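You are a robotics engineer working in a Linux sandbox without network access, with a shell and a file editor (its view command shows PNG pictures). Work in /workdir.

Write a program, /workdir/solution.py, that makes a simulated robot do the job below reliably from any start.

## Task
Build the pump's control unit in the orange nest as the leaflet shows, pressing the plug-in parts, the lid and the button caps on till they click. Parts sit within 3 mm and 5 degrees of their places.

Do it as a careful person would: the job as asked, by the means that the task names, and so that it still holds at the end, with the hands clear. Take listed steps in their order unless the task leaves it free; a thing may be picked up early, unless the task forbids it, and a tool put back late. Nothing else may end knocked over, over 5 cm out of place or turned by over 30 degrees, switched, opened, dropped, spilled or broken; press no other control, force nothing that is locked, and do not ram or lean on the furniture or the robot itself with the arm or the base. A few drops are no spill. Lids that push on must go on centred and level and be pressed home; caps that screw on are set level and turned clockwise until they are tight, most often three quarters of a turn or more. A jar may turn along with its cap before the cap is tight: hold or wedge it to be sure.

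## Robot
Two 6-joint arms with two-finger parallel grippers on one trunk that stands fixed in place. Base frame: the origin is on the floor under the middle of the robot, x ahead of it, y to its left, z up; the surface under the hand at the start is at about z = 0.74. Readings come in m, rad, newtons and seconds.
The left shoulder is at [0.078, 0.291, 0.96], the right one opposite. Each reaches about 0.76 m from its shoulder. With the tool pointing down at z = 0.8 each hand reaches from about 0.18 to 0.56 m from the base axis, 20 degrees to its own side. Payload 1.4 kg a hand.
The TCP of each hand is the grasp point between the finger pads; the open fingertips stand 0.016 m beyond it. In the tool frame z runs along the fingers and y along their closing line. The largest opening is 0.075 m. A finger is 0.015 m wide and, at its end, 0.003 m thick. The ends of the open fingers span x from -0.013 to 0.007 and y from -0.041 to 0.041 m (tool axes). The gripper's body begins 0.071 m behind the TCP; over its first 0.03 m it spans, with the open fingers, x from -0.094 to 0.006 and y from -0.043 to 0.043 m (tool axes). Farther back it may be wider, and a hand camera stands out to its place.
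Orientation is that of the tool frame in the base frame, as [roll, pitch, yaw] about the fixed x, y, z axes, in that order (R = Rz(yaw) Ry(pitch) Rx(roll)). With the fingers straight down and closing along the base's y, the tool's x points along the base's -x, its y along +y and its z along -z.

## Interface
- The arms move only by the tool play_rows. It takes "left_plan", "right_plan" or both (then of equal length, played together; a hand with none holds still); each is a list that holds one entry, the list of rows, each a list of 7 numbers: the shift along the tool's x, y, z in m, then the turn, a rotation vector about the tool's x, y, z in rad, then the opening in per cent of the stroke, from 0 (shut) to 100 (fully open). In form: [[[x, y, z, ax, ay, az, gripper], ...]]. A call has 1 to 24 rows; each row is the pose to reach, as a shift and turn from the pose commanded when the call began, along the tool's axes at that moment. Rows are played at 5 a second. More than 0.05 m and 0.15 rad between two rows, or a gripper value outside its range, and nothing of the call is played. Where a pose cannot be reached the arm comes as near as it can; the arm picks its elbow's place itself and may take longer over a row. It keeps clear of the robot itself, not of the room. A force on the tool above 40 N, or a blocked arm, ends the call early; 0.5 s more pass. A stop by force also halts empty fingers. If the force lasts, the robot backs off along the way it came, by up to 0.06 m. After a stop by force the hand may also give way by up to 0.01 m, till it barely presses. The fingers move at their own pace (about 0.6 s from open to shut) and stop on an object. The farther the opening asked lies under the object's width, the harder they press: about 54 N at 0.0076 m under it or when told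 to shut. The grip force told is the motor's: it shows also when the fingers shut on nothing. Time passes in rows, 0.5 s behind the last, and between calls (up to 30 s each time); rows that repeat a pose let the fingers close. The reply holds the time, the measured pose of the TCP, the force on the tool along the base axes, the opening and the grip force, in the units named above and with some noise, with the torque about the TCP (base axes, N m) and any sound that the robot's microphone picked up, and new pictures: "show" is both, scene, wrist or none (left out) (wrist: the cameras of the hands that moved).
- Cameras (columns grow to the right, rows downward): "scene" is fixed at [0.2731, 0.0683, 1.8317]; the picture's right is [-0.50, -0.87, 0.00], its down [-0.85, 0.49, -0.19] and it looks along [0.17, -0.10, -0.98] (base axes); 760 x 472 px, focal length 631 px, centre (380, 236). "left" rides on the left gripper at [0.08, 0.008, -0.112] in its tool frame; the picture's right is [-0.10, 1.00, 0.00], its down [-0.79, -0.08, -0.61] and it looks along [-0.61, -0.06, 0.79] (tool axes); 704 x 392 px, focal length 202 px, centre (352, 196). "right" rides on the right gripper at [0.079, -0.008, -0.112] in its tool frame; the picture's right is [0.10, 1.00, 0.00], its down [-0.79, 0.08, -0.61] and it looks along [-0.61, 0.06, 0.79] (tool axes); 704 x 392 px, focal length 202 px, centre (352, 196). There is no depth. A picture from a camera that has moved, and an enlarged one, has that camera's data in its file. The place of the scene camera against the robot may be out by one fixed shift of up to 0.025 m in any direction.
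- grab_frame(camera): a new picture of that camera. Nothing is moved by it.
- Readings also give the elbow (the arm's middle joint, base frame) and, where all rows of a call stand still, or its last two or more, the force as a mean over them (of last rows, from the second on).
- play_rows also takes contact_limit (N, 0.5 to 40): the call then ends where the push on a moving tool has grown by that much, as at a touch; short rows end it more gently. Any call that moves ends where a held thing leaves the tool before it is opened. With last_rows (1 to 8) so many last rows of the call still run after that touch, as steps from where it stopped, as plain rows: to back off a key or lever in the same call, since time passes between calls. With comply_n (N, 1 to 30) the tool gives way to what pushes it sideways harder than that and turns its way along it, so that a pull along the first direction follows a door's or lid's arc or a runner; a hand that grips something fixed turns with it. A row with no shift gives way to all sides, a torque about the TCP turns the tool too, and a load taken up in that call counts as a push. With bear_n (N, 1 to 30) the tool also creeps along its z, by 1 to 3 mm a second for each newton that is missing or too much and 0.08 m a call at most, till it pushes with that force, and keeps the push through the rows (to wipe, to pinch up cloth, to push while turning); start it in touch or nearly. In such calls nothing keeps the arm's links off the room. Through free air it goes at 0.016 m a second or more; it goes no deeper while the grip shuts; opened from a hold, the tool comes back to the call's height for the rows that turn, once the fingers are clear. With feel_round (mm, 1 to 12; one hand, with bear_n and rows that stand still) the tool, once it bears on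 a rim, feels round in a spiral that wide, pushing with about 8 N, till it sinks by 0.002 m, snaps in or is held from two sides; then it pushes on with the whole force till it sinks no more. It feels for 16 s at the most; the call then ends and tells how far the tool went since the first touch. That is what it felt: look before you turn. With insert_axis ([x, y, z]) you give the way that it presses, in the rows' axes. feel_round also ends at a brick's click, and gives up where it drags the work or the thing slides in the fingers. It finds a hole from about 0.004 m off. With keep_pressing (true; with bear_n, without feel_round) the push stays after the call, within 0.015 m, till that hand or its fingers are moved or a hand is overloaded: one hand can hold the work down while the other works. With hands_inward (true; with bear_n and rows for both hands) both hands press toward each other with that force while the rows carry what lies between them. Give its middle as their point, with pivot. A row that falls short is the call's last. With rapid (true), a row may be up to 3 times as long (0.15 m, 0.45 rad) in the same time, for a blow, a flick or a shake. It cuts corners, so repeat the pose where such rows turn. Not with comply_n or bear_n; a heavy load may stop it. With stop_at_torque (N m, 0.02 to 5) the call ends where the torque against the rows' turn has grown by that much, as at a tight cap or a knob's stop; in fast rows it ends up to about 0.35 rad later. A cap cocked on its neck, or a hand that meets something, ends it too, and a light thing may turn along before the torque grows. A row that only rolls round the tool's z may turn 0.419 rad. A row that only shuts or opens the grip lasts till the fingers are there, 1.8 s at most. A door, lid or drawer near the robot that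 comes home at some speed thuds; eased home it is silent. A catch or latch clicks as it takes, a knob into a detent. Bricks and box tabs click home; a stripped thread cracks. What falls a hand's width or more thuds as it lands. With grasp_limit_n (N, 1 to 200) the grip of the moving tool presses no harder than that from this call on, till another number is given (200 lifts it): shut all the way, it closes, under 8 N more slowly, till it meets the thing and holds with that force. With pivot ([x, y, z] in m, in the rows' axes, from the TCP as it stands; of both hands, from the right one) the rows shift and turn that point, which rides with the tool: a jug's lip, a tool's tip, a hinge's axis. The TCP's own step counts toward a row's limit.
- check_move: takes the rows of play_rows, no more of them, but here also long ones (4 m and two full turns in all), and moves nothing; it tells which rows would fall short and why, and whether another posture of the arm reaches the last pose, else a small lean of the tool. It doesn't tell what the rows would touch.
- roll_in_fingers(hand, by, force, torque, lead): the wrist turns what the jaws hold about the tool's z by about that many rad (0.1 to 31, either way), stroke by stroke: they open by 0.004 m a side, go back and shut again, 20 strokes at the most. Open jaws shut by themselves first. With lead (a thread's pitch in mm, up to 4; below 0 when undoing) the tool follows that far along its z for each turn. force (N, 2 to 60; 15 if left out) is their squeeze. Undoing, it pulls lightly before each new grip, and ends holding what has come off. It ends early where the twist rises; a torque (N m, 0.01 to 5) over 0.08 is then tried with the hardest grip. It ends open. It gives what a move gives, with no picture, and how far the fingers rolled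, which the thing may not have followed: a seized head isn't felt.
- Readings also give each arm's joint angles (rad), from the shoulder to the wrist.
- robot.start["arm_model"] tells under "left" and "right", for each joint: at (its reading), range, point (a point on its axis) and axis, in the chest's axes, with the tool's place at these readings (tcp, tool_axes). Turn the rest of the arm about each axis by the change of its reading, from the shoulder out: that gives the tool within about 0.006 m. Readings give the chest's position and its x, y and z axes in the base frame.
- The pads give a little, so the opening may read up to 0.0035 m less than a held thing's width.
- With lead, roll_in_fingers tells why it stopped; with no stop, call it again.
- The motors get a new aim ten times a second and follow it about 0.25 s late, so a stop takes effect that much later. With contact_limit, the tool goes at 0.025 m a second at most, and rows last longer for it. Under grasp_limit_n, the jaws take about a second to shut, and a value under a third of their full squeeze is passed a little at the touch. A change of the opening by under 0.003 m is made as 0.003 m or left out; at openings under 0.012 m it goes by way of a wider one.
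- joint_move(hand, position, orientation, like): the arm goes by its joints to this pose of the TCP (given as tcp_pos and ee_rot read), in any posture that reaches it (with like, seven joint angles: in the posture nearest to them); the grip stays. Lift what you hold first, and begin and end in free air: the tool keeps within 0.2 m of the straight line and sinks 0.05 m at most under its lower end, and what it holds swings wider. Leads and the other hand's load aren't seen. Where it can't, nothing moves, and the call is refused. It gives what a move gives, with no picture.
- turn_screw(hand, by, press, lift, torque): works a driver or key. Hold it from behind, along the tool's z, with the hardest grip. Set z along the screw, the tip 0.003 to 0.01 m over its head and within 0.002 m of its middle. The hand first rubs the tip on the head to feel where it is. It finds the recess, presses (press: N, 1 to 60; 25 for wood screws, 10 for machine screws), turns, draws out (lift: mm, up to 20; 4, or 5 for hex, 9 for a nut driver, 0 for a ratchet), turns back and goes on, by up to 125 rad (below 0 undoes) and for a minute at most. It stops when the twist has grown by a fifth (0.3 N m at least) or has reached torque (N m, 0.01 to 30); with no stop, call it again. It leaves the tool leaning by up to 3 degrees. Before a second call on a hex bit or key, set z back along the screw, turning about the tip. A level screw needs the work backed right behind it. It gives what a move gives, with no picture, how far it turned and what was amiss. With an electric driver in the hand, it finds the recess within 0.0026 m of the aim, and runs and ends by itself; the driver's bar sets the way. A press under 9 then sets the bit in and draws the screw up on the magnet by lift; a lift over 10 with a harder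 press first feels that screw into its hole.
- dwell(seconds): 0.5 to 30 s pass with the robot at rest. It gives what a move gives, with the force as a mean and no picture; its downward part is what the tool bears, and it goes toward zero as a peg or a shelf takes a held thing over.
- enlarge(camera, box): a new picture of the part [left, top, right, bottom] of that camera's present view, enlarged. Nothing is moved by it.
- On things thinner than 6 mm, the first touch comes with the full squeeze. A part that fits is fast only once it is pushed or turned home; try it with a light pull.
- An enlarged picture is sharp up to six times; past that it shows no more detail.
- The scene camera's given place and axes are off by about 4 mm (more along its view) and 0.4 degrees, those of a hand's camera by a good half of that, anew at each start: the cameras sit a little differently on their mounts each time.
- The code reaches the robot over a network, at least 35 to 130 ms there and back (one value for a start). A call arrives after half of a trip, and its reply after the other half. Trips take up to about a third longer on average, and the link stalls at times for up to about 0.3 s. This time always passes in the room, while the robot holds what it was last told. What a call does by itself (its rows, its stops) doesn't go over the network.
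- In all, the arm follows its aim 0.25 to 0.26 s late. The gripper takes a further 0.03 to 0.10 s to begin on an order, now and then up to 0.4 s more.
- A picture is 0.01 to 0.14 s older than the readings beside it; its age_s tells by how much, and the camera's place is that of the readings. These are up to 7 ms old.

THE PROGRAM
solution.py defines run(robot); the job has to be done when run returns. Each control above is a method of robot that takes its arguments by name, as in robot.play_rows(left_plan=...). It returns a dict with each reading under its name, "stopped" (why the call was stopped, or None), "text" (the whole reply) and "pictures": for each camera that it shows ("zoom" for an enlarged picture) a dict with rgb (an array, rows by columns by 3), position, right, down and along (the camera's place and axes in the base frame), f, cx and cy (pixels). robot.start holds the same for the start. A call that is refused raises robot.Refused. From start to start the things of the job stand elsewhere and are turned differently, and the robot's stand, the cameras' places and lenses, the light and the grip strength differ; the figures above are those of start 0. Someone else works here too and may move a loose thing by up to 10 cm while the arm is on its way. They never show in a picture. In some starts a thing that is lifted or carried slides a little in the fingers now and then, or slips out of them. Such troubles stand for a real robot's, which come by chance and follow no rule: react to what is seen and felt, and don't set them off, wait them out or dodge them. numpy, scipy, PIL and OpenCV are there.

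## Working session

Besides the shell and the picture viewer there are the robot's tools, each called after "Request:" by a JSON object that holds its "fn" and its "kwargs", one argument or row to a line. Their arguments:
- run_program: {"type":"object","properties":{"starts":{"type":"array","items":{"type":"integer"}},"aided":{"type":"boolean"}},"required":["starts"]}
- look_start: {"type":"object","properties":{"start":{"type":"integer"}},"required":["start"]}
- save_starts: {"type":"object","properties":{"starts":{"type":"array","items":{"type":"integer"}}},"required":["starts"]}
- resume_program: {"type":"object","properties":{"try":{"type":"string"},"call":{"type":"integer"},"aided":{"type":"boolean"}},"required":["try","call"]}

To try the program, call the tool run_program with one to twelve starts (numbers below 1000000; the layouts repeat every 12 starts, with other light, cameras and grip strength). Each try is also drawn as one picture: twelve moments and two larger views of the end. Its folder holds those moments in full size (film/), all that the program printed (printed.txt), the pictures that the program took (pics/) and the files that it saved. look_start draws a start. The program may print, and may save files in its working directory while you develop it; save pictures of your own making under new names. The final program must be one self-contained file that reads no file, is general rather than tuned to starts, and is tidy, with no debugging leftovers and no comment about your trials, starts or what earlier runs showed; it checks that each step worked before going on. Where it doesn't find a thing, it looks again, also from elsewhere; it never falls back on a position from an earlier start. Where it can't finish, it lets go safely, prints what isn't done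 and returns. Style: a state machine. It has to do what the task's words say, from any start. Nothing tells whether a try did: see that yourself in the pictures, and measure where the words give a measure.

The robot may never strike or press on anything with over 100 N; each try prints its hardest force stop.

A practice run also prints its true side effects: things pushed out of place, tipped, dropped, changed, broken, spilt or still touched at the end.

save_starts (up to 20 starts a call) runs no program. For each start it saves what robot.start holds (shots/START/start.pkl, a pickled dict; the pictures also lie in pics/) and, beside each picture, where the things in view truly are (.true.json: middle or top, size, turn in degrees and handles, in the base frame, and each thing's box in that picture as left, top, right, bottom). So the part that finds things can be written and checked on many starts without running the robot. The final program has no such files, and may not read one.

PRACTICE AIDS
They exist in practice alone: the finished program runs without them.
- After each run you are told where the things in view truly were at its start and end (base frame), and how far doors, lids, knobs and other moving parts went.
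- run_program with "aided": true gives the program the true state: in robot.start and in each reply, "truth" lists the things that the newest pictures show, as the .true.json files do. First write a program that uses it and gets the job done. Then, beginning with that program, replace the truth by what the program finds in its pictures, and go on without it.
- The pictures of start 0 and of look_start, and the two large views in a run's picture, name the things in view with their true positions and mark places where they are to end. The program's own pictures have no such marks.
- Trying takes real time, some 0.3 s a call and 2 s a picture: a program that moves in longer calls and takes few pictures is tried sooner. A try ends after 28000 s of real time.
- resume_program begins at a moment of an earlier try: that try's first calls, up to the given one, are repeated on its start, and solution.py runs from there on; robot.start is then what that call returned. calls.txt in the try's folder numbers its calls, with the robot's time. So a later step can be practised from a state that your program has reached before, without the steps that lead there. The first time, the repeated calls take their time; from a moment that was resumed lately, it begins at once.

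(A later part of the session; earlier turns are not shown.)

```bash
cd /workdir; cat src/5_arm.py; cat dev/t7.py
```

```text
# ---------------------------------------------------------------- the arm's geometry
# Joint angles: azimuth, shoulder, elbow, wrist pitch, wrist roll, spin.

SIDE = {'left': 1, 'right': -1}
DOWN = np.diag([-1.0, 1, -1])
LOWEST = np.array([-2.5, -1.5, 0.42, -1.536, -1.536, -2.059])
HIGHEST = np.array([2.5, 2.059, 3.0, 1.536, 1.536, 2.059])
AXES = [2, 1, 1, 1, 0, 2]
STIFFNESS = np.array([80, 80, 80, 11, 11, 11])
STICTION = np.array([0.24, 0.65, 0.45, 0.33, 0.32, 0.38]) * DEG
SCATTER = np.array([0.09, 0.15, 0.3, 0.19, 0.1, 0.1]) * DEG
SHAKEN = np.array([1, 0, 0, 1, 1, 1])
SAG = np.array([0, 0.1, 0.03, 0.3, 0, 0]) * DEG
HANG = np.array([0, 0, 0, 0.07, 0.135, 0]) * DEG
BACKLASH = np.array([0.16, 0, 0, 0, 0, 0]) * DEG
WEIGHTS = ((0, (0, 0, 0)), (11.8, (0, 0, 0.132)), (9.8, (0.12, 0, 0.05)), (4.4, (0, 0, -0.05)), (3.4, (0, 0, -0.03)),
           (6.9, (0, 0, -0.07)))
UPPER_ARM, FOREARM, WRIST, HAND = 0.264, (0.245, 0.06), 0.074, np.array([0.044, 0, 0.1663])
CAMERA = np.array([0.0795, 0, -0.1127])
WIDEST = 0.075


def shoulder(side):
    return np.array([0.06, 0.3 * side, 0.96])


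def links(side, q):
    """The frames of the six joints and of the tool."""
    steps = (pose(rot('z', q[0]), shoulder(side)),
             pose(rot('y', q[1]), (0.02, 0, 0)),
             pose(rot('y', q[2] - math.pi / 2), (0, 0, UPPER_ARM)),
             pose(rot('y', q[3] - math.pi / 2), (FOREARM[0], 0, FOREARM[1])),
             pose(rot('x', q[4]), (0, 0, -WRIST)),
             pose(rot('z', q[5])),
             pose(DOWN, DOWN @ HAND))
    return list(itertools.accumulate(steps, np.matmul))


def jacobian(frames, point):
    axes = np.array([T[:3, k] for T, k in zip(frames, AXES)])
    return np.c_[np.cross(axes, point - np.array([T[:3, 3] for T in frames[:6]])), axes].T


def flexure(side, q):
    """How far the joints give under the arm's weight, and how they turn for a shift of the tool."""
    frames = links(side, q)
    centres = np.array([apply(T, centre) for T, (_, centre) in zip(frames, WEIGHTS)])
    weights = np.array([weight for weight, _ in WEIGHTS])
    moments = np.array([weights[k:] @ (centres[k:] - frames[k][:3, 3]) for k in range(6)])
    J = jacobian(frames, frames[6][:3, 3])
    torque = (np.cross(UP, moments) * J[3:].T).sum(1)
    return SAG * torque + HANG * np.tanh(torque / 0.05), np.linalg.solve(J.T @ J + 1e-6 * np.eye(6), J[:3].T)


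def joints_for(side, T):
    """The joint angles for tool poses; the elbow is straight where they are out of reach."""
    x, z = -T[..., :3, 0], T[..., :3, 2]
    wrist = T[..., :3, 3] - T[..., :3, :3] @ HAND - shoulder(side)
    azimuth = np.arctan2(wrist[..., 1], wrist[..., 0])
    out = np.stack([np.cos(azimuth), np.sin(azimuth), 0 * azimuth], -1)
    pitch = np.arctan2(-(z * out).sum(-1), -z[..., 2])
    roll = np.arcsin(np.clip((z * np.cross(UP, out)).sum(-1), -1, 1))
    ahead = np.cos(pitch)[..., None] * out - np.sin(pitch)[..., None] * UP
    spin = np.arctan2((x * np.cross(ahead, z)).sum(-1), (x * ahead).sum(-1))
    r = (wrist * out).sum(-1) - 0.02 + WRIST * np.sin(pitch)
    h = wrist[..., 2] + WRIST * np.cos(pitch)
    lower = math.hypot(*FOREARM)
    bend = np.arccos(np.clip((r * r + h * h - UPPER_ARM ** 2 - lower ** 2) / (2 * UPPER_ARM * lower), -1, 1))
    lean = np.arctan2(r, h) - np.arctan2(lower * np.sin(bend), UPPER_ARM + lower * np.cos(bend))
    elbow = bend + math.atan2(FOREARM[1], FOREARM[0])
    return np.stack([azimuth, lean, elbow, pitch + math.pi - lean - elbow, roll, spin], -1)


def room(q):
    return np.minimum(q - LOWEST, HIGHEST - q)


def strain(q):
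    """0 for an easy posture, more near the joints' ends, infinite at them."""
    cost = (ramp(room(q), 0.4, 0.08) ** 2).sum(-1) + 7 * ramp(q[..., 2], 56 * DEG, 29 * DEG) ** 2
    return np.where(room(q).min(-1) > 0.08, cost, np.inf)


def gripper_solids(width):
    solids = [Block('hidden', (-94, 8), (-width / MM / 2 - 28, width / MM / 2 + 28), (-72, -49)),
              Block('hidden', (-94, 8), (-58, 58), (-101, -72))]
    sections = ((-50, -68, 3, 24), (-11.4, -30, 1.1, 7.8), (15.7, -7, 0.58, 2.95))
    for s in (-1, 1):
        for (z0, back0, in0, out0), (z1, back1, in1, out1) in zip(sections, sections[1:]):
            y = sorted(s * (width / MM / 2 + d) for d in (in0, out0))
            solids.append(Block('finger', (back0, 5.5), y, (z0, z1),
                                flare=(back0 - back1, 0, *(in0 - in1, out1 - out0)[::s])))
    return solids


def hull_points():
    """Points on the shut gripper: x, y, z, the side that they move to as it opens, and the room that they need."""
    def line(a, b, step):
        return np.linspace(a, b, int(np.linalg.norm(np.subtract(a, b)) / step) + 2)

    def box(x, y, z):
        return np.array(np.meshgrid(x, line(*y, 12), z)).reshape(3, -1).T

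    finger = [line((-10, y, 15.7), (5.5, y, 15.7), 4) for y in (0.3, 3)]
    for sections in (((5.5, 3, 15.7), (5.5, 7.8, -11), (5.5, 25, -52), (5.5, 25, -71)),
                     ((-10, 3, 15.7), (-32, 7.8, -11), (-72, 25, -52), (-94, 25, -71)),
                     ((5.5, 0.3, 15.7), (5.5, 1, -25)), ((-10, 0.3, 15.7), (-45, 1, -25))):
        finger += [line(a, b, 5 if a[2] > 0 else 9)[1:] for a, b in zip(sections, sections[1:])]
    finger = np.concatenate(finger)
    body = np.concatenate([box(x, (-50, 50), (-71, -101)) for x in (-94, 6)]
                          + [box(x, (-23, 23), z) for x, z in ((89, -105), (101, -122), (70, -120))])
    points = np.concatenate([finger, finger * [1, -1, 1], body])
    sides = np.repeat([1, -1, 0], [len(finger), len(finger), len(body)])
    margins = 1.5 + 4 * ramp(np.hypot(points[:, 0], points[:, 2] - 15.7), 12, 110)
    return points * MM, sides, margins * MM


HULL, HULL_SIDES, HULL_MARGINS = hull_points()


def hull(opening):
    return HULL + np.outer(HULL_SIDES, (0, opening / 2, 0))


def camera_mount(side):
    return pose(rot('z', (90 + 5.6 * side) * DEG) @ rot('x', -37.75 * DEG), CAMERA + (0, 0.0078 * side, 0))


def camera_pose(shot):
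    R = np.array([shot['right'], shot['down'], shot['along']]).T
    return pose(Rotation.from_matrix(R).as_matrix(), shot['position'])


# ---------------------------------------------------------------- moving an arm

class Interrupted(Exception):
    """The robot ended a move early."""


def row_length(twist):
    """The size of a step, in rows of a comfortable length."""
    return np.maximum(np.linalg.norm(twist[..., :3], axis=-1) / 0.04, np.linalg.norm(twist[..., 3:], axis=-1) / 0.125)


class Arm:
    """One arm with its camera. Joint angles are as the motors read them; poses are true ones."""

    def __init__(self, robot, hand):
        self.robot, self.hand, self.side = robot, hand, SIDE[hand]
        self.offsets, self.shift, self.slack = np.zeros(6), np.zeros(3), np.zeros(6)
        self.mount = self.seen_mount = camera_mount(self.side)
        self.gain = np.ones(3, np.float32)
        self.opening, self.load, self.heard = WIDEST, np.zeros((0, 3)), ''
        self.read(robot.start)
        self.aim, self.bias = self.q, np.zeros(6)

    def read(self, reply):
        """Takes the joint angles from their own readings and from the tool's, which is finer."""
        T = pose(Rotation.from_euler('xyz', reply[self.hand + '_ee_rot']).as_matrix(), reply[self.hand + '_tcp_pos'])
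        a, s = reply[self.hand + '_joint angles'], self.side
        q = np.array([-s * a[0], a[1], a[3], a[4], s * (a[5] - math.pi / 2), s * a[6]])
        frames, weight = links(s, q), np.repeat([7, 1], 3)
        J = jacobian(frames, T[:3, 3]) * weight[:, None]
        error = gap(frames[6], T, np.zeros(3)) * weight
        self.q = q + np.linalg.solve(J.T @ J + np.eye(6), J.T @ error)
        self.width = reply[self.hand + '_gripper_width']

    def frames(self, q, flexed=None):
        droop, per_shift = flexed or flexure(self.side, q)
        return links(self.side, q + self.offsets + droop + per_shift @ self.shift)

    def tool(self, q=None):
        return self.frames(self.q + self.slack if q is None else q)[6]

    def rough_joints(self, T):
        return joints_for(self.side, shifted(T, -self.shift)) - self.offsets

    def joints(self, T):
        q = wanted = self.rough_joints(T)
        for _ in range(3 if wanted[2] > LOWEST[2] else 0):
            q = q + np.clip(wanted - self.rough_joints(self.tool(q)), -0.1, 0.1)
        return q

    def rates(self, point):
        """How a point of the tool moves and turns with each joint's reading."""
        T = self.tool(self.q)
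        return np.array([gap(T, self.tool(self.q + 1e-3 * step), point) for step in np.eye(6)]).T / 1e-3

    def fingers(self):
        return gripper_solids(self.width), self.tool()

    # -------- pictures

    def develop(self, shot):
        self.q = joints_for(self.side, camera_pose(shot) @ inv(camera_mount(self.side)))
        return Picture(shot['rgb'] * self.gain, self.tool() @ self.mount, shot['f'], shot['cx'], shot['cy'])

    def frame(self):
        return self.develop(self.robot.grab_frame(camera=self.hand)['pictures'][self.hand])

    def zoom(self, points, margin):
        """An enlarged picture round these points."""
        shot = self.robot.start['pictures'][self.hand]
        whole = Picture(shot['rgb'], self.tool() @ self.mount, shot['f'], shot['cx'], shot['cy'])
        uv, pad = whole.project(points), margin / whole.grain(points)[:, None]
        low, high = (uv - pad).min(0), (uv + pad).max(0)
        size = whole.size * np.clip(((high - low) / whole.size).max(), 1 / 6, 1)
        corner = np.clip((low + high - size) / 2, 0, whole.size - size)
        box = [int(round(v)) for v in (*corner, *(corner + size))]
        return self.develop(self.robot.enlarge(camera=self.hand, box=box)['pictures']['zoom'])

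    # -------- plain moves

    def jump(self, q):
        """Goes to a posture by the robot's own joint move, which also tells us what it is commanded to."""
        T, s = links(self.side, q)[6], self.side
        like = [-s * q[0], q[1], 0, q[2], q[3], math.pi / 2 + s * q[4], s * q[5]]
        self.read(self.robot.joint_move(hand=self.hand, position=T[:3, 3].tolist(), like=[float(v) for v in like],
                                        orientation=Rotation.from_matrix(T[:3, :3]).as_euler('xyz').tolist()))
        self.aim = q

    def play(self, path, **options):
        """Commands these postures, a row each, or more where a step is too long for one."""
        ahead = [self.aim]
        for q in path:
            step = to_twist(inv(links(self.side, ahead[-1])[6]) @ links(self.side, q)[6])
            ahead += list(np.linspace(ahead[-1], q, 2 + int(row_length(step) / 1.1))[1:])
        del ahead[0]
        while ahead:
            start = inv(links(self.side, self.aim)[6])
            rows = np.array([to_twist(start @ links(self.side, q)[6]) for q in ahead[:24]])
            count = 1 + int(np.cumprod(row_length(np.diff(rows, axis=0)) < 1.18).sum())
            plan = [[*row.tolist(), float(100 * self.opening / WIDEST)] for row in rows[:count]]
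            reply = self.robot.play_rows(**{self.hand + '_plan': [plan]}, **options)
            self.aim, ahead = ahead[count - 1], ahead[count:]
            self.heard += reply['text']
            self.read(reply)
            self.slack = -BACKLASH * np.tanh((self.aim - self.q) / 0.002)
            if reply['stopped']:
                self.aim = self.q
                raise Interrupted(reply['stopped'])

    def glide(self, waypoints, pace=1.0):
        """Follows straight lines in joint space, with a gentle start and end."""
        path = np.clip([self.aim, *waypoints], LOWEST - (0, 0, 0.1, 0, 0, 0), HIGHEST)
        path = np.concatenate([path[:1]] + [np.linspace(a, b, 7)[1:] for a, b in zip(path, path[1:])])
        tools = [links(self.side, q)[6] for q in path]
        steps = np.array([to_twist(inv(a) @ b) for a, b in zip(tools, tools[1:])])
        along = np.r_[0, np.cumsum(row_length(steps) + 1e-6)]
        count = math.ceil(along[-1] / pace) + 2
        k = np.arange(count)
        speed = np.minimum(np.minimum(k + 1, count - k) / 3, 1)
        marks = np.cumsum(speed) / speed.sum() * along[-1]
        self.play(np.array([np.interp(np.r_[marks, along[-1]], along, joint) for joint in path.T]).T)

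    def grip(self, opening):
        self.opening = min(opening, WIDEST)
        self.play([self.aim] * 4)

    def raised(self, q, by):
        """The posture that much higher, leaning outward if the arm needs it."""
        T = shifted(self.tool(q), by * UP)
        lean = 2 * DEG * np.array([math.sin(q[0]), -math.cos(q[0]), 0])
        for k in range(30):
            higher = self.joints(turned(T, k * lean, T[:3, 3]))
            if room(higher).min() > min(0.04, room(q).min() - 0.01):
                return higher
        return q - np.array([0, 2.5, 0, 0, 0, 0]) * by

    def above(self, q, level):
        """The posture raised till the gripper and its load are above a level."""
        points = np.concatenate([hull(self.opening), self.load])
        for _ in range(3):
            short = level - apply(self.tool(q), points)[:, 2].min()
            if short > MM:
                q = self.raised(q, short)
        return q

    def go(self, q, pace=1.0, via=()):
        """Glides to a posture, commanding as much more as friction will hold back."""
        before = via[-1] if len(via) else self.q
        self.glide([*via, q + self.bias + STICTION * np.clip((q - before) / (0.5 * DEG), -1, 1)], pace)

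    def go_straight(self, q, pace=0.4):
        a, b = self.tool(), self.tool(q)
        way = to_twist(inv(a) @ b)
        via = [self.joints(a @ from_twist(way * part)) for part in (0.25, 0.5, 0.75)]
        self.go(q, pace, [step for step in via if room(step).min() > -0.05])

    def lift(self, level):
        higher = self.above(self.q, level)
        if self.tool(higher)[2, 3] > self.tool()[2, 3] + 6 * MM:
            self.go_straight(higher)

    def travel(self, q, level):
        """Goes to above a posture, keeping above a level on the way."""
        self.lift(level)
        path = [self.above(step, level) for step in np.linspace(self.q, self.above(q, level), 7)[1:]]
        self.go(path[-1], 1.0, path[:-1])

    # -------- fine moves

    def settle(self, goal, point, tolerance, axes=np.eye(3), tries=12):
        """Brings a point of the tool to its place at the goal in spite of the joints' stick and slip.

        tolerance is three shifts in mm along `axes` and three turns in degrees. Every joint that
        moves lands a little at random, so each try moves only those that are worth it. The light
        joints get there with a fading shake, which leaves them in the middle of their friction."""
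        scale = np.block([[axes.T, np.zeros((3, 3))], [np.zeros((3, 3)), np.eye(3)]])
        scale /= (np.array(tolerance) * np.repeat([MM, DEG], 3))[:, None]
        choices = np.array(list(itertools.product((0, 1), repeat=6)))[1:]
        extra, self.slack = np.zeros(6), np.zeros(6)
        for attempt in range(tries):
            error = scale @ gap(self.tool(), goal, point)
            if attempt and error @ error < 1:
                return True
            J = scale @ self.rates(point)
            steps = np.linalg.pinv(J * choices[:, None]) @ error * choices
            left = ((error - steps @ J.T) ** 2).sum(1)
            scatter = choices @ ((J * SCATTER) ** 2).sum(0)
            merit = np.where(left < 0.6, left + 0.3 * scatter, 1e3 + left) + 1e6 * (choices[:, 0] + attempt == 0)
            step = steps[merit.argmin()]
            before, way = self.q, np.sign(step)
            push, shake = way * STICTION * (1 - SHAKEN), np.abs(way) * STICTION * SHAKEN
            aim = before + self.bias + step + push + way * extra
            self.play([aim + size * shake for size in (3, -3, 2.5, -2, 1.5, -1, 0)])
            moved = ((self.q - before) * way > 0.1 * DEG) | (shake != 0)
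            self.bias += 0.35 * moved * (aim - self.q - push - self.bias)
            extra, self.slack = np.where(moved | (step == 0), 0, extra + 0.1 * DEG), np.zeros(6)
        return False

    def swung(self, T, point, by):
        """The tool pose reached from T by the shoulder joint alone when a point of the tool has risen by that much."""
        q = self.joints(T)
        start, step = self.tool(q), np.array([0, 1.0, 0, 0, 0, 0])
        rate = gap(start, self.tool(q + 0.01 * step), point)[2] / 0.01
        return self.tool(q + step * by / rate) @ inv(start) @ T

    def lower(self, point, by):
        """Lowers a point of the tool by the shoulder joint alone, so that the others stay where they are."""
        aim = self.q + self.bias
        aim[1] += STICTION[1] - by / self.rates(point)[2, 1]
        self.play(np.linspace(self.aim, aim, 7)[[1, 2, 3, 4, 5, 6, 6]])

    def press(self, point, force, pace=0.15):
        """Pushes straight down at a point of the tool, by commanding what the soft joints will give."""
        J = jacobian(self.frames(self.q), apply(self.tool(), point))
        self.glide([self.q + self.bias - force * J[2] / STIFFNESS], pace)
from t21 import *
class R: start=pickle.load(open('/workdir/shots/0/start.pkl','rb'))
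def truth_pose(k,t):
    rest=k.rests[1 if t['tilt']>45 else 0]
    return k.placed(rest,(*t['centre'][:2],BENCH),t['yaw']*DEG+(np.pi if k in(RELAY,FUSE) else 0))
FIT={r[0]:r[1] for r in pickle.load(open('/workdir/v/Rall.pkl','rb'))}
def setup(s):
    job=Job(R)
    for i,(s2,n,t,pic,f,nest) in enumerate(D):
        if s2!=s: continue
        job.nest=nest;k=NAMES[n]
        p=next((p for p in job.parts.values() if p.kind is k and p.pose is None),None)
        if p: p.pose=rested(k,FIT[i]) if 'cap' not in n or 'capa' in n else truth_pose(k,t)
    return job
def simulate(job,tag):
    line='';last=None
    def d(a,T): return f'{math.degrees(math.acos(min(1,-T[2,2])))*np.sign(-T[2,0]):.0f}/e{np.degrees(a.joints(T))[2]:.0f}'
    state=job.choose
    try:
      while state!=job.finish:
        state=state()
        if state==job.look: job.part.place=np.eye(4);state=job.choose;line+='?'
        if state==job.pick:
            p,st=job.part,job.step;a=st.arm
            if p is not last: line+=' | '+p.name[:4]+':'
            last=p;far=f'[{d(a,st.source@st.grip)}]' if a.joints(st.source@st.grip)[2]<45*DEG or st.target is None else ''
            if st.target is None:
                spot=job.relief().free_spots(p.kind.radius,[(0.46,0.4*a.side)])[0];line+=f' FETCH {a.hand[0]}{st.width*1000:.0f}{far}'
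                p.pose=shifted(p.pose,(spot-apply(p.pose,p.kind.middle))*(1,1,0));p.vetted=False
            else:
                line+=f' {a.hand[0]}{st.width*1000:.0f}{far}'+(f'>{d(a,st.target@st.grip)}' if st.final else '');p.pose=st.target
                if st.final: p.place=inv(job.nest)@job.seat(job.nest)
            state=job.choose
    except GiveUp as e: line+=f' GAVE UP {e} {(job.part.pose[:2,3]*1000).round()}'
    return f'{tag}{line}'
def layout(s): return simulate(setup(s),s)
if __name__=='__main__':
    with mp.Pool(2) as p: print('\n'.join(p.map(layout,[int(a) for a in sys.argv[1:]] or range(12,24))))
```

```bash
cd /workdir; cat src/3_parts.py; cat dev/harness.py
```

```text
# ---------------------------------------------------------------- the parts (mm)

ROUND = 24
ON_ANY_FACE = (('x', 90), ('y', 90), ('x', 180))
ON_SIDE_OR_TOP = (('y', 90), ('x', 180))


class Kind:
    """A sort of part. Its origin is the middle of its underside.

    turns:  how many turns about z look alike
    rests:  the turns from upright in which it can also lie
    holds:  pairs of faces to pinch: closing axis, middle, size along x, y, z
    levels: heights over the origin that the fingers may have to stay above
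    marks:  patterned patches that tell top from bottom: middle and two half sides
    entry:  how far it goes down from the first touch to its seat
    play:   how far off it may come down and still be led in
    crown:  the height of its top's middle, if it is pressed home till it clicks
    """

    def __init__(self, colour, solids, turns=1, rests=(), holds=(), levels=(), marks=(), entry=0.0, play=1.2, crown=0):
        self.colour, self.solids, self.crown, self.clicks = colour, solids, crown * MM, crown > 0
        self.holds, self.levels = holds, np.array(levels) * MM
        self.marks, self.entry, self.play = np.array(marks) * MM, entry * MM, play
        self.corners = corners_of(solids)
        self.lo, self.hi = self.corners.min(0), self.corners.max(0)
        self.middle = np.r_[0, 0, (self.lo[2] + self.hi[2]) / 2]
        self.radius = np.linalg.norm(self.corners - self.middle, axis=1).max()
        self.large, self.round = self.radius > 0.05, turns == ROUND
        self.turns = np.array([pose(rot('z', 2 * math.pi * k / turns)) for k in range(turns)])
        self.rests = []
        for axis, angle in (('x', 0), *rests):
            R = rot(axis, angle * DEG)
            self.rests.append(pose(R, np.r_[-(R @ self.middle)[:2], -(self.corners @ R[2]).min()]))

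    def placed(self, rest, point, yaw):
        """Its pose when it rests over a point."""
        return pose(rot('z', yaw), point) @ rest

    def nearest_alike(self, T, other):
        """The pose that looks like T and is turned most like the other."""
        turn = inv(T) @ other
        angle, step = math.atan2(turn[1, 0], turn[0, 0]), 2 * math.pi / len(self.turns)
        return T @ pose(rot('z', angle if self.round else step * round(angle / step)))

    def headings(self, rest, step):
        """The yaws that look different in this rest."""
        period = 2 * math.pi / (len(self.turns) if abs(rest[2, 2]) > 0.9 else 1)
        return np.arange(0, period - 1e-6, period if self.round and abs(rest[2, 2]) > 0.9 else step)


def plug(colour, size, marks, more=()):
    x, y, z = size
    return Kind(colour, [Block(colour, (-x / 2, x / 2), (-y / 2, y / 2), (0, z), bevel=0.58), *more], 2, ON_ANY_FACE,
                [(axis, (0, 0, z / 2), size) for axis in range(3)], (9.5, z - 8), marks, 7, crown=z)


def button_cap(colour):
    return Kind(colour, pin(colour, (0, 0), 8, (0, 11.8), (1.2, 1.3)), ROUND, ON_SIDE_OR_TOP,
                [(1, (0, 0, 6), (5, 16, 12)), (2, (0, 0, 6), (12, 12, 12))], (2.5, 4),
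                [((0, 0, 0), (0, 4.5, 0), (4.5, 0, 0))], 8, crown=12)


def case_solids():
    solids = [Block('black', (-68, 68), (-52, 52), (0, 3.4)),
              *frame('black', (0, 0), (65, 49), (3.4, 19.3), 3, (1.2, 1.3)),
              *frame('white', (-52, 0), (7.3, 30.3), (3.4, 12.5), 2.2, (1.0, 1.15)),
              *pin('white', (54, 36), 3.55, (8.2, 17.5), (1.5, 1.7)),
              *pin('white', (-33, -36), 2.55, (8.2, 17.5), (1.5, 1.7))]
    return solids + [Drum('black', at, 6.4, (3.4, 8.2)) for at in ((54, 36), (54, -36), (-33, 36), (-33, -36), (10.5, 0))]


def board_solids():
    solids = [Block('green', (-51.5, 51.5), (-45, 45), (0, 1.8)),
              Block('yellow', (-11.6, 10.6), (-18.1, 2.1), (1.8, 25.7), bevel=1),
              Block('black', (-12.9, 11.9), (-12, -4), (1.8, 27), bevel=0.6),
              *frame('white', (33.5, -27), (10.25,), (1.8, 8.7), 2.75, (0.8, 0.2))]
    for at, inner in (((-24.5, -34), (11.2, 6.7)), ((35.5, 12), (12.2, 6.2)), ((-12.5, 28), (16.2, 6.2))):
        solids += frame('white', at, inner, (1.8, 8.85), 2.2, (0.8, 0.2))
    return solids


def lid_solids():
    solids = [Block('blue', (-68, 68), (-52, 52), (6, 35)),
              Block('blue', (-64.6, 64.6), (-48.6, 48.6), (0, 6)),
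              *frame('blue', (-2, 28), (21.9, 12.95), (35, 45.9), 2.1),
              Block('hidden', (-23.9, 19.9), (15.05, 40.95), (35, 44)),
              Block('black', (-61.8, 61.8), (-46.8, 2.8), (35, 35.2)),
              Block('hidden', (26, 50), (52, 71), (9, 33))]
    return solids + [piece for x in (-45, -15, 15, 45) for piece in pin('white', (x, -20), 3.55, (35, 43), (0.9, 1.3))]


def sink_solids():
    fins = [Block('mirror', (-7, 7), (y - 0.95, y + 0.95), (0, 32)) for y in np.linspace(-29.05, 29.05, 11)]
    return [Block('mirror', (-2, 2), (-30, 30), (0, 32))] + fins


NEST = Kind('orange', [Block('metal', (-97, 97), (-77, 77), (-8.4, 0), bevel=0.5),
                       *frame('orange', (0, 0), (68.6, 52.6), (0, 9.9), 8, (2, 2.1))], 2)
CASE = Kind('black', case_solids(), levels=(11.5, 13), entry=10, play=2.6,
            holds=[(0, (66.5, 0, 12), (3, 30, 14.6)), (0, (-66.5, 0, 12), (3, 30, 14.6)),
                   (1, (8, 50.5, 12), (30, 3, 14.6)), (1, (8, -50.5, 12), (30, 3, 14.6))])
FIN_PITCH = 5.81 * MM
SINK = Kind('mirror', sink_solids(), 2, (('y', 90),), levels=(19, 23), entry=9.1,
            holds=[(0, (0, 0, 16), (14, 30, 32)), (1, (0, 0, 16), (14, 60, 32))])
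BOARD = Kind('green', board_solids(), levels=(11.5, 15), entry=9.3, play=1.9,
             holds=[(0, (-0.5, -8, 14), (24.8, 8, 25)), (1, (-0.5, -8, 14), (22, 20.2, 23))])
CAPACITOR = Kind('navy', [Drum('navy', (0, 0), 9.2, (0, 0.9), flare=0.8), *pin('navy', (0, 0), 10, (0.9, 29.9), (1, 1)),
                          Drum('mirror', (0, 0), 7.9, (29.9, 30))], ROUND, ON_SIDE_OR_TOP,
                 [(1, (0, 0, 15), (5, 20, 28)), (2, (0, 0, 15), (14, 14, 30))], (12, 20),
                 [((0, 0, 30), (4.5, 0, 0), (0, 4.5, 0))], 7, crown=30)
RELAY = plug('orange', (22, 13, 24), [((0, -6.5, 16.5), (8, 0, 0), (0, 0, 4)), ((0, 6.5, 16.5), (0, 0, 4), (8, 0, 0))])
FUSE = plug('brown', (24, 12, 19), [((0, 0, 19), (9.5, 0, 0), (0, 4, 0))],
            [Block('mirror', (-10, 10), (-2.2, 2.2), (19, 20.6), flare=(0, 0, -1.1, -1.1))])
DISPLAY = Kind('black', [Block('black', (-16, 16), (-5.9, 5.9), (0, 23), bevel=0.5),
                         Block('white', (-19.9, 19.9), (-10.9, 10.9), (23, 33.7)),
                         Block('black', (-19.9, 19.9), (-10.9, 10.9), (33.7, 33.85))],
               2, (('x', 77.5), ('y', 80), ('x', 180)), levels=(16, 22), entry=7, crown=34,
               holds=[(0, (0, 0, 28.4), (40, 22, 10.8)), (1, (0, 0, 28.4), (24, 22, 10.8))])
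LID = Kind('blue', lid_solids(), levels=(37,), entry=6, play=1.6, crown=35,
           holds=[(0, (-2, 25, 40.5), (48, 24, 11)), (1, (0, 28, 40.5), (30, 30, 11))])
RED_CAP, YELLOW_CAP, WHITE_CAP = map(button_cap, ('red', 'yellow', 'white'))

# The leaflet's steps: name, kind, what it goes on, and where. x runs to the robot's right, y away from it.
LEAFLET = (
    ('case', CASE, 'nest', (0, 0, 0)),
    ('heat sink', SINK, 'case', (-52, 0, 3.4)),
    ('board', BOARD, 'case', (10.5, 0, 8.2)),
    ('capacitor', CAPACITOR, 'board', (33.5, -27, 1.8)),
    ('relay', RELAY, 'board', (-24.5, -34, 1.8)),
    ('fuse carrier', FUSE, 'board', (35.5, 12, 1.8)),
    ('display', DISPLAY, 'board', (-12.5, 28, 1.8)),
    ('lid', LID, 'case', (0, 0, 14)),
    ('red cap', RED_CAP, 'lid', (-45, -20, 35.2)),
    ('yellow cap', YELLOW_CAP, 'lid', (-15, -20, 35.2)),
    ('first white cap', WHITE_CAP, 'lid', (15, -20, 35.2)),
    ('second white cap', WHITE_CAP, 'lid', (45, -20, 35.2)),
)


# ================= development harness (not part of the final program)
import pickle, os, time, traceback, sys
np.set_printoptions(precision=2, suppress=True, linewidth=200)
_print = print
_trace = open('trace.txt', 'w', buffering=1)
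def print(*a, **k):
    _print(*a, file=_trace)
    if str(a[0]).startswith(('gave up', 'Traceback', 'the control')) or 'Error' in str(a[0]): _print(str(a[0])[-500:], *a[1:])
DEV = dict(n=0, calls=0, state='', truth={}, t0=time.time(), clock=0, log=[])
class Spy:
    def __init__(self, robot):
        self._r = robot; self.start = robot.start; self.Refused = robot.Refused
    def __getattr__(self, name):
        f = getattr(self._r, name)
        def call(**kw):
            DEV['calls'] += 1
            r = f(**kw)
            DEV['clock'] = r.get('clock', DEV['clock'])
            for t in r.get('truth', []) or []:
                DEV['truth'].setdefault(t['name'], []).append((DEV['calls'], t))
            extra = [l for l in r['text'].split('\n') if not l.startswith(('left', 'right', 'chest', 'clock', 'stops so far'))]
            if name in ('play_rows', 'joint_move') and extra: print('      >', DEV['calls'], ' | '.join(extra)[:300])
            DEV['log'].append((DEV['calls'], name, kw, {k: v for k, v in r.items() if k not in ('pictures', 'text')}))
            return r
        return call
_fit = fit
FITS = []
def fit(group, T, picture, others, doubt, reach, axes=np.eye(3)):
    out = _fit(group, T, picture, others, doubt, reach, axes)
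    FITS.append((picture, group, T, others, doubt, reach, axes, out, sys._getframe(2 if sys._getframe(1).f_code.co_name == 'fit_part' else 1).f_code.co_name))
    return out
_develop = Arm.develop
def flush():
    if not FITS: return
    pics = {}
    for f in FITS: pics.setdefault(id(f[0]), []).append(f)
    for fs in pics.values():
        p = fs[0][0]; q = Picture(np.clip(p.rgb, 0, 255).astype('uint8'), p.T, p.f, *p.centre)
        pickle.dump((q, [f[1:] for f in fs]), open(f'fit_{getattr(p, "call", 0):04d}_{DEV["state"]}.pkl', 'wb'))
        best = {}
        for f in fs:
            key = (f[8], f[1][-1][0][0].colour)
            best[key] = max(best.get(key, 0), f[7][1])
        print('      fit', getattr(p, 'call', 0), ' '.join(f'{k[0]}/{k[1]}={v:.2f}' for k, v in best.items()))
    FITS.clear()
def develop(self, shot):
    flush()
    p = _develop(self, shot); p.call = DEV['calls']
    if shot['f'] < 210: pickle.dump((Picture(np.clip(p.rgb, 0, 255).astype('uint8'), p.T, p.f, *p.centre), self.fingers()), open(f'wide_{p.call:04d}.pkl', 'wb'))
    return p
Arm.develop = develop
def dump_state(job, state):
    r = job.robot; job.robot = None
    for a in job.arms: a.robot = None
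    class P(pickle.Pickler):
        def persistent_id(self, o):
            if isinstance(o, Kind): return next(k for k, v in globals().items() if v is o and k.isupper())
    P(open(f'state_{DEV["calls"]:04d}.pkl', 'wb')).dump((job, state.__name__, DEV['calls'], {h: {**r.start['pictures'][h]} for h in SIDE}))
    job.robot = r
    for a in job.arms: a.robot = r
def load_state(path):
    class U(pickle.Unpickler):
        def persistent_load(self, k): return globals()[k]
        def find_class(self, m, n): return globals()[n] if n in globals() and isinstance(globals()[n], type) else super().find_class(m, n)
    return U(open(path, 'rb')).load()
def traced(f):
    @functools.wraps(f)
    def g(job):
        flush(); DEV['state'] = f.__name__
        if f.__name__ != 'choose': dump_state(job, f)
        print(f'[{DEV["calls"]} {DEV["clock"]:.0f}s {time.time() - DEV["t0"]:.0f}r] {f.__name__} {job.part.name if job.part else ""}', flush=True)
        if STOP and f.__name__ == 'plan' and job.part.name == STOP: raise GiveUp('dev stop')
        out = f(job)
        if f.__name__ in ('plan', 'replan') and job.step and job.step.target is not None:
            s = job.step; a = s.arm
            def d(T): return f'{(T[:3,3]*1000).round().astype(int)} tilt {math.degrees(math.acos(min(1,-T[2,2])))*np.sign(-T[2,0]):.0f} q {np.degrees(a.joints(T)).round().astype(int)}'
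            print(f'      {a.hand} w={s.width*1000:.0f} {d(s.source@s.grip)} -> {"SEAT" if s.final else "bench up=%.1f" % s.target[2,2]} {d(s.target@s.grip)}')
        if f.__name__ == 'calibrate':
            for a in job.arms: print('      ', a.hand, np.degrees(a.offsets), to_twist(a.mount @ inv(camera_mount(a.side))) * 1000)
            e = np.array([to_twist(inv(job.nest) @ a.tool(q) @ a.mount @ s) for a, q, s in job.sightings])
            print('       nest', job.nest[:3, 3] * 1000, round(math.degrees(math.atan2(job.nest[1, 0], job.nest[0, 0])), 1), len(e), 'rms', e[:, :3].std(0) * 1000, np.degrees(e[:, 3:].std(0)))
        return out
    return g
for _n in STATES:
    if hasattr(Job, _n): setattr(Job, _n, traced(getattr(Job, _n)))
_run = run
def run(robot):
    import types
    m = sys.modules.setdefault(Job.__module__, types.ModuleType(Job.__module__)); m.__dict__.update({k: v for k, v in globals().items() if isinstance(v, type)})
    spy = Spy(robot)
    try:
        if RESUME:
            job, name, DEV['calls'], pics = load_state(RESUME)
            spy.start = {**robot.start, 'pictures': pics}; job.robot = spy
            for a in job.arms: a.robot = spy
            state = getattr(job, name)
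        else: job = Job(spy); state = job.prepare
        for _ in range(3):
            try: job.run(state); break
            except GiveUp as e:
                print('gave up:', e)
                if str(e) in ('dev stop', 'end') or job.part is None or job.part.kind.large: break
                job.give_up(e); job.part.place = inv(job.nest) @ job.seat(job.nest); job.stops = 0; state = job.choose
    except Exception:
        print(traceback.format_exc()[-1500:])
    flush()
    pickle.dump((DEV['log'], DEV['truth']), open('log.pkl', 'wb'))
    sys.stdout.flush()
```

```bash
cd /workdir; cat src/4_vision.py
```

```text
# ---------------------------------------------------------------- pictures

BENCH_COLOUR = np.array(LOOKS['bench'][0], np.float32)
TONES = np.array([(0.45, 0.45, 0.45), (1, 0, -1), (-1.4, 2.8, -1.4)], np.float32).T

# Hue, its tolerance (degrees) and the least saturation of the coloured parts.
HUES = {'orange': (22, 9, 0.45), 'green': (138, 35, 0.2), 'yellow': (51, 8, 0.68), 'red': (358, 10, 0.35),
        'brown': (14, 13, 0.22), 'navy': (228, 16, 0.4), 'blue': (194, 16, 0.3)}


class Picture:
    """A picture with its camera's pose."""

    def __init__(self, rgb, T, f, cx, cy):
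        self.rgb, self.T, self.f = rgb, T, f
        self.centre = np.array([cx, cy], float)
        self.size = np.array(rgb.shape[1::-1])
        self.eye = T[:3, 3]

    def project(self, points):
        p = (points - self.eye) @ self.T[:3, :3]
        return self.centre + self.f * p[..., :2] / np.maximum(p[..., 2:], 1e-3)

    def rays(self, uv):
        flat = (np.atleast_2d(uv) - self.centre) / self.f
        return unit(np.c_[flat, np.ones(len(flat))] @ self.T[:3, :3].T)

    def contains(self, uv, margin=2):
        return ((uv > margin) & (uv < self.size - margin)).all(-1)

    def grain(self, points):
        """Metres to a pixel at these points."""
        return np.maximum((points - self.eye) @ self.T[:3, 2], 0.02) / self.f

    def sample(self, uv):
        return cv2.remap(self.rgb, (uv - 0.5).astype(np.float32), None, cv2.INTER_LINEAR,
                         borderMode=cv2.BORDER_REPLICATE)

    def reduced(self, by):
        if by <= 1:
            return self
        w, h = self.size // by
        rgb = cv2.resize(self.rgb[:h * by, :w * by], (w, h), interpolation=cv2.INTER_AREA)
        return Picture(rgb, self.T, self.f / by, *(self.centre / by))

    def covered(self, bodies):
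        """The pixels that these bodies fill, with a margin."""
        mask = np.zeros(self.rgb.shape[:2], np.uint8)
        for solids, T in bodies:
            for solid in solids:
                corners = apply(T, solid.corners)
                if self.grain(corners).min() > 0.02 / self.f:
                    cv2.fillConvexPoly(mask, cv2.convexHull(self.project(corners).astype(np.int32)), 1)
        return cv2.dilate(mask, np.ones((7, 7), np.uint8))


def tone(rgb):
    """Brightness, warmth and greenness. The last two count more, since shadows and glare change them less."""
    return np.log(rgb + 15.0) @ TONES


def shade(colour, normal):
    """The colour that a face is expected to have."""
    up = np.where(normal.any(1), np.clip(normal[:, 2], 0, 1), 1)[:, None]
    return TOPS[colour] * up + SIDES[colour] * (1 - up)


def likeness(rgb, colour):
    """How much each pixel looks like a colour, from 0 to 1."""
    hue, saturation, value = cv2.split(cv2.cvtColor(rgb, cv2.COLOR_RGB2HSV))
    if colour == 'black':
        return np.maximum(ramp(saturation, 0.28, 0.18) * ramp(value, 150, 115), ramp(value, 60, 42))
    if colour == 'white':
        return ramp(saturation, 0.25, 0.15) * ramp(value, 130, 175)
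    if colour == 'mirror':
        return np.maximum(ramp(saturation, 0.33, 0.22), ramp(value, 100, 70))
    middle, tolerance, least = HUES[colour]
    like = ramp(np.abs((hue - middle + 180) % 360 - 180), tolerance + 4, tolerance - 2)
    like *= ramp(saturation, least - 0.07, least + 0.07)
    if colour in ('orange', 'brown'):
        like *= ramp(value + 200 * saturation, *((260, 300) if colour == 'orange' else (310, 270)))
    return like


def stripes(rgb):
    """How finely striped a picture is at each pixel, from 0 to 1."""
    grey, patch = np.log(rgb[..., 1] + 15), np.ones((5, 5), np.uint8)
    depth = cv2.morphologyEx(grey, cv2.MORPH_CLOSE, patch) - cv2.morphologyEx(grey, cv2.MORPH_OPEN, patch)
    return ramp(cv2.medianBlur(depth, 5), 0.08, 0.3)


def spot(kind, picture, grid, valid):
    """Blobs of a part's colour and size over a grid of bench points: (strength, point), strongest first."""
    cell = np.linalg.norm(grid[0, 1] - grid[0, 0])
    grid = grid + UP * (kind.hi[2] - kind.lo[2]) * (0.7 if kind is SINK else 0.5)
    like = (stripes(picture.rgb) if kind is SINK else likeness(picture.rgb, kind.colour)) * valid
    like = cv2.remap(like.astype(np.float32), (picture.project(grid) - 0.5).astype(np.float32), None, cv2.INTER_LINEAR)
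    size = kind.radius / cell
    blob = cv2.GaussianBlur(like, (0, 0), 0.5 * size)
    far = int(1.8 * size)
    ring = np.zeros((2 * far + 1,) * 2, np.uint8)
    for angle in np.arange(24) * math.pi / 12:
        ring[far + round(far * math.sin(angle)), far + round(far * math.cos(angle))] = 1
    strength = blob - 0.9 * cv2.dilate(blob, ring)
    peaks = (blob == cv2.dilate(blob, np.ones((far, far), np.uint8))) & (strength > 0.03)
    return sorted(zip(strength[peaks], grid[peaks]), key=lambda lead: -lead[0])


# ---------------------------------------------------------------- fitting solids to pictures

class Edges:
    """The edges that a picture should show of a group of bodies at pose T, and the change of colour across each."""

    def __init__(self, group, T, picture, others, step):
        points, tangents = [], []
        for solids, place in group:
            eye = apply(inv(T @ place), picture.eye)
            lines = [piece.outline(eye, step) for solid in solids for piece in (solid, solid.hole) if piece]
            points.append(apply(place, np.concatenate([p for line in lines for p in line[0]])))
            tangents.append(np.concatenate([t for line in lines for t in line[1]]) @ place[:3, :3].T)
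        points, tangents = np.concatenate(points), np.concatenate(tangents)
        bevel = max(solid.bevel for solids, _ in group for solid in solids)
        bodies = [(solids, T @ place) for solids, place in group] + others
        world = apply(T, points)
        keep = np.flatnonzero(picture.contains(picture.project(world)))
        sight = world[keep] - picture.eye
        clear = cast(bodies, picture.eye, unit(sight))[0] > np.linalg.norm(sight, axis=1) - 0.6 * MM - 3 * bevel
        keep, sight = keep[clear], sight[clear]
        along = tangents[keep] @ T[:3, :3].T
        across = np.cross(unit(sight), along)
        steep = np.linalg.norm(across, axis=1) > 0.25
        across = unit(across) * (0.3 * MM + 0.5 * bevel)
        (_, normal_a, a), (_, normal_b, b) = (cast(bodies, picture.eye, unit(sight + s * across)) for s in (-1, 1))
        change = tone(shade(b, normal_b)) - tone(shade(a, normal_a))
        hidden = (a == COLOURS.index('hidden')) | (b == COLOURS.index('hidden'))
        good = steep & ~hidden & (np.linalg.norm(change, axis=1) > 0.2)
        self.picture, self.points, self.change = picture, points[keep[good]], change[good]
        self.mirrored = ((a == COLOURS.index('mirror')) | (b == COLOURS.index('mirror')))[good]
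        world = world[keep[good]]
        self.uv = picture.project(world)
        run = unit(picture.project(world + along[good] * 1e-4) - self.uv)
        self.normal = np.c_[-run[:, 1], run[:, 0]]
        towards = picture.project(world + across[good]) - self.uv
        self.normal *= np.sign((self.normal * towards).sum(1))[:, None]

    def find(self, reach):
        """Keeps the best few steps in colour within `reach` pixels across each edge."""
        offsets = np.arange(-reach - 3, reach + 4)
        line = self.uv[:, None] + offsets[None, :, None] * self.normal[:, None]
        run = (self.normal[:, ::-1] * [1, -1])[:, None]
        profile = sum(self.picture.sample(line + k * run) for k in (-1.2, 0, 1.2)) / 3
        slope = np.linalg.norm(profile[:, 3:-1] - profile[:, 1:-3], axis=2)
        before, here, after = slope[:, :-2], slope[:, 1:-1], slope[:, 2:]
        change = tone(profile[:, 5:-1]) - tone(profile[:, 1:-5])
        size, wanted = np.linalg.norm(change, axis=2), np.linalg.norm(self.change, axis=1)[:, None]
        agree = np.maximum((unit(change) * unit(self.change)[:, None]).sum(2), 0.75 * self.mirrored[:, None])
        strength = np.clip((size - 0.06) / (0.05 + 0.35 * wanted), 0, 1) * (0.08 + 0.92 * agree ** 2)
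        strength *= (here > before) & (here >= after)
        place = offsets[3:-3] + 0.5 * (before - after) / np.minimum(before + after - 2 * here, -1e-6)
        best = np.argsort(-strength, axis=1)[:, :4]
        self.places = np.take_along_axis(place, best, 1)
        self.strengths = np.take_along_axis(strength, best, 1)

    def misfit(self, T, spread):
        """Distances in pixels to the likeliest steps, their weights, and their rates with T's twist."""
        picture = self.picture
        p = (apply(T, self.points) - picture.eye) @ picture.T[:3, :3]
        uv = picture.centre + picture.f * p[:, :2] / p[:, 2:]
        gaps = self.places - ((uv - self.uv) * self.normal).sum(1)[:, None]
        weights = self.strengths / (1 + (gaps / spread) ** 2) ** 2
        pick = np.arange(len(p)), weights.argmax(1)
        pull = np.c_[self.normal, -(self.normal * p[:, :2]).sum(1) / p[:, 2]] * picture.f / p[:, 2:]
        pull = pull @ picture.T[:3, :3].T @ T[:3, :3]
        return gaps[pick], weights[pick], np.c_[pull, np.cross(self.points, pull)]


def alone(kind):
    return [(kind.solids, np.eye(4))]


def measure(group):
    """The middle of a group of bodies, and its diagonal."""
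    corners = np.concatenate([apply(place, corners_of(solids)) for solids, place in group])
    return (corners.min(0) + corners.max(0)) / 2, np.linalg.norm(np.ptp(corners, axis=0))


def fit(group, T, picture, others, doubt, reach, axes=np.eye(3)):
    """Pulls a group's edges onto the picture's from up to `reach` metres off.

    doubt is how far T may be out: three shifts in mm and three turns in degrees, along `axes`.
    Returns the pose and the share of the expected edges that were found."""
    middle, diagonal = measure(group)
    into = axes.T @ T[:3, :3]
    scale = np.block([[into, into @ np.cross(middle, np.eye(3))], [np.zeros((3, 3)), into]])
    scale /= (np.array(doubt) * np.repeat([MM, DEG], 3))[:, None]
    prior, expected = scale.T @ scale, inv(T)
    while True:
        last = reach <= MM
        centre = apply(T, middle)
        view = picture.reduced(int(reach / picture.grain(centre) / 7))
        grain = view.grain(centre)
        edges = Edges(group, T, view, others, diagonal / (70 if last else 40))
        if len(edges.points) < 12:
            return T, 0.0
        edges.find(max(3, int(reach / grain + 1)))
        for part in (0.7, 0.5, 0.35, 0.25, 0.25, 0.25):
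            spread = max(part * reach / grain, 1.2)
            apart, found, J = edges.misfit(T, spread)
            weight = found * min(1, 30 / len(found)) / (0.25 * spread) ** 2
            pull = J.T @ (apart * weight) - prior @ to_twist(expected @ T)
            T = T @ from_twist(np.linalg.solve(J.T @ (J * weight[:, None]) + prior, pull))
        if last:
            return T, edges.misfit(T, max(0.5 * MM / grain, 1.2))[1].mean()
        reach = max(reach / 2.5, MM)


def fit_part(kind, T, picture, others, doubt, reach, axes=np.eye(3)):
    """Like fit, for one part. The heat sink also fits fairly well a fin too far, so its neighbours are tried."""
    setting = picture, others, doubt, reach, axes
    best = fit(alone(kind), T, *setting)
    for fins in (0.5, -0.5, 1, -1, 1, -1) if kind is SINK and np.linalg.norm(T[:3, 1] @ axes * doubt[:3]) > 2 else ():
        other = fit(alone(kind), best[0] @ pose(None, (0, fins * FIN_PITCH, 0)), *setting)
        best = other if other[1] > best[1] + 0.01 else best
    return best


def search(group, guesses, picture, others, reach):
    """Slides each guessed pose over the picture by up to `reach` metres; returns the poses, best first."""
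    middle, diagonal = measure(group)
    centre = apply(guesses[0], middle)
    picture = picture.reduced(int(min(diagonal / 32, 2.5 * MM) / picture.grain(centre) + 0.5))
    radius = int(reach / picture.grain(centre)) + 1
    image = cv2.GaussianBlur(tone(picture.rgb), (0, 0), 0.8)
    slope = np.concatenate([cv2.Sobel(image, cv2.CV_32F, *d) / 8 for d in ((1, 0), (0, 1))], axis=2)
    slope /= np.sqrt((slope ** 2).sum(2, keepdims=True) + 0.05 ** 2)
    slope = np.pad(slope, ((radius, radius), (radius, radius), (0, 0)))
    width = 2 * radius + 1
    away = np.hypot(*np.mgrid[-radius:radius + 1, -radius:radius + 1]) / radius
    results = []
    for T in guesses:
        edges = Edges(group, T, picture, others, diagonal / 20)
        if len(edges.points) < 8:
            continue
        wanted = (edges.normal[:, :, None] * unit(edges.change)[:, None]).reshape(-1, 6).astype(np.float32)
        score = sum(slope[v:v + width, u:u + width] @ w for (u, v), w in zip(edges.uv.astype(int), wanted))
        score = score / (len(wanted) + 8) - 0.05 * away ** 2
        v, u = np.unravel_index(score.argmax(), score.shape)
        centre = apply(T, middle)
        ray = picture.rays(picture.project(centre) + [u - radius, v - radius])[0]
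        reached = (centre[2] - picture.eye[2]) / ray[2] if ray[2] < -0.3 else np.linalg.norm(centre - picture.eye)
        results.append((score[v, u], shifted(T, picture.eye + reached * ray - centre)))
    return [T for _, T in sorted(results, key=lambda result: -result[0])]


def colour_match(kind, T, picture, others):
    """How well the part's main colour fills its faces in the picture without spilling over the bench round them."""
    uv = picture.project(apply(T, kind.corners))
    low, high, border = uv.min(0), uv.max(0), 0.25 * np.ptp(uv, axis=0).max()
    uv = np.stack(np.meshgrid(*np.linspace(low - border, high + border, 40).T), -1).reshape(-1, 2)
    uv = uv[picture.contains(uv)]
    if not len(uv):
        return 0.0
    rays = picture.rays(uv)
    (reach, _, colour), blocked = cast([(kind.solids, T)], picture.eye, rays), cast(others, picture.eye, rays)[0]
    mine = (colour == COLOURS.index(kind.colour)) & (reach < blocked)
    like = likeness(picture.sample(uv[None]), kind.colour)[0]
    return like[mine].sum() / (mine.sum() + 1 + like[np.isinf(reach) & np.isinf(blocked)].sum())


def marks_seen(kind, T, picture, others):
    """Above 0 where the marks that should face the camera show a pattern, below 0 where they are plain."""
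    evidence = 0.0
    a, b = np.meshgrid(*[np.linspace(-1, 1, 40)] * 2)
    for middle, u, v in kind.marks:
        points = apply(T, middle + np.outer(a, u) + np.outer(b, v))
        sight = points - picture.eye
        uv = picture.project(points)
        seen = picture.contains(uv) & (cast(others, picture.eye, unit(sight))[0] > np.linalg.norm(sight, axis=1))
        if seen.mean() > 0.6 and unit(sight.mean(0)) @ T[:3, :3] @ unit(np.cross(u, v)) < -0.3:
            rgb = picture.sample(uv[seen][None])
            low, high = np.percentile(np.log(rgb[0] + 15), (3, 97), axis=0)
            pattern = max(ramp((high - low).max(), 0.15, 0.35), 1 - 3 * likeness(rgb, kind.colour).mean())
            evidence += 2 * pattern - 1
    return evidence


def recognise(kind, point, picture, others, reach, doubt=(20, 20, 3, 1, 1, 20)):
    """Tries every rest and heading of a part near a point on the bench; returns its pose and a score from 0 to 1."""
    step = (7.5 if kind.radius > 0.03 else 15) * DEG
    guesses = [kind.placed(rest, point, yaw) for rest in kind.rests for yaw in kind.headings(rest, step)]
    found = search(alone(kind), guesses, picture, others, reach)[:4 if kind.large else 24]
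    found = found[:5] + sorted(found[5:], key=lambda T: -colour_match(kind, T, picture, others))[:5]
    best = (-1, guesses[0], 0.0)
    for T in found:
        T, share = fit_part(kind, T, picture, others, doubt, (7 if kind.large else 2.5) * MM)
        match = colour_match(kind, T, picture, others)
        merit = share + 0.4 * match + 0.08 * marks_seen(kind, T, picture, others)
        best = max(best, (merit, T, share * ramp(match, 0.1, 0.35)), key=lambda option: option[0])
    return best[1:]
```

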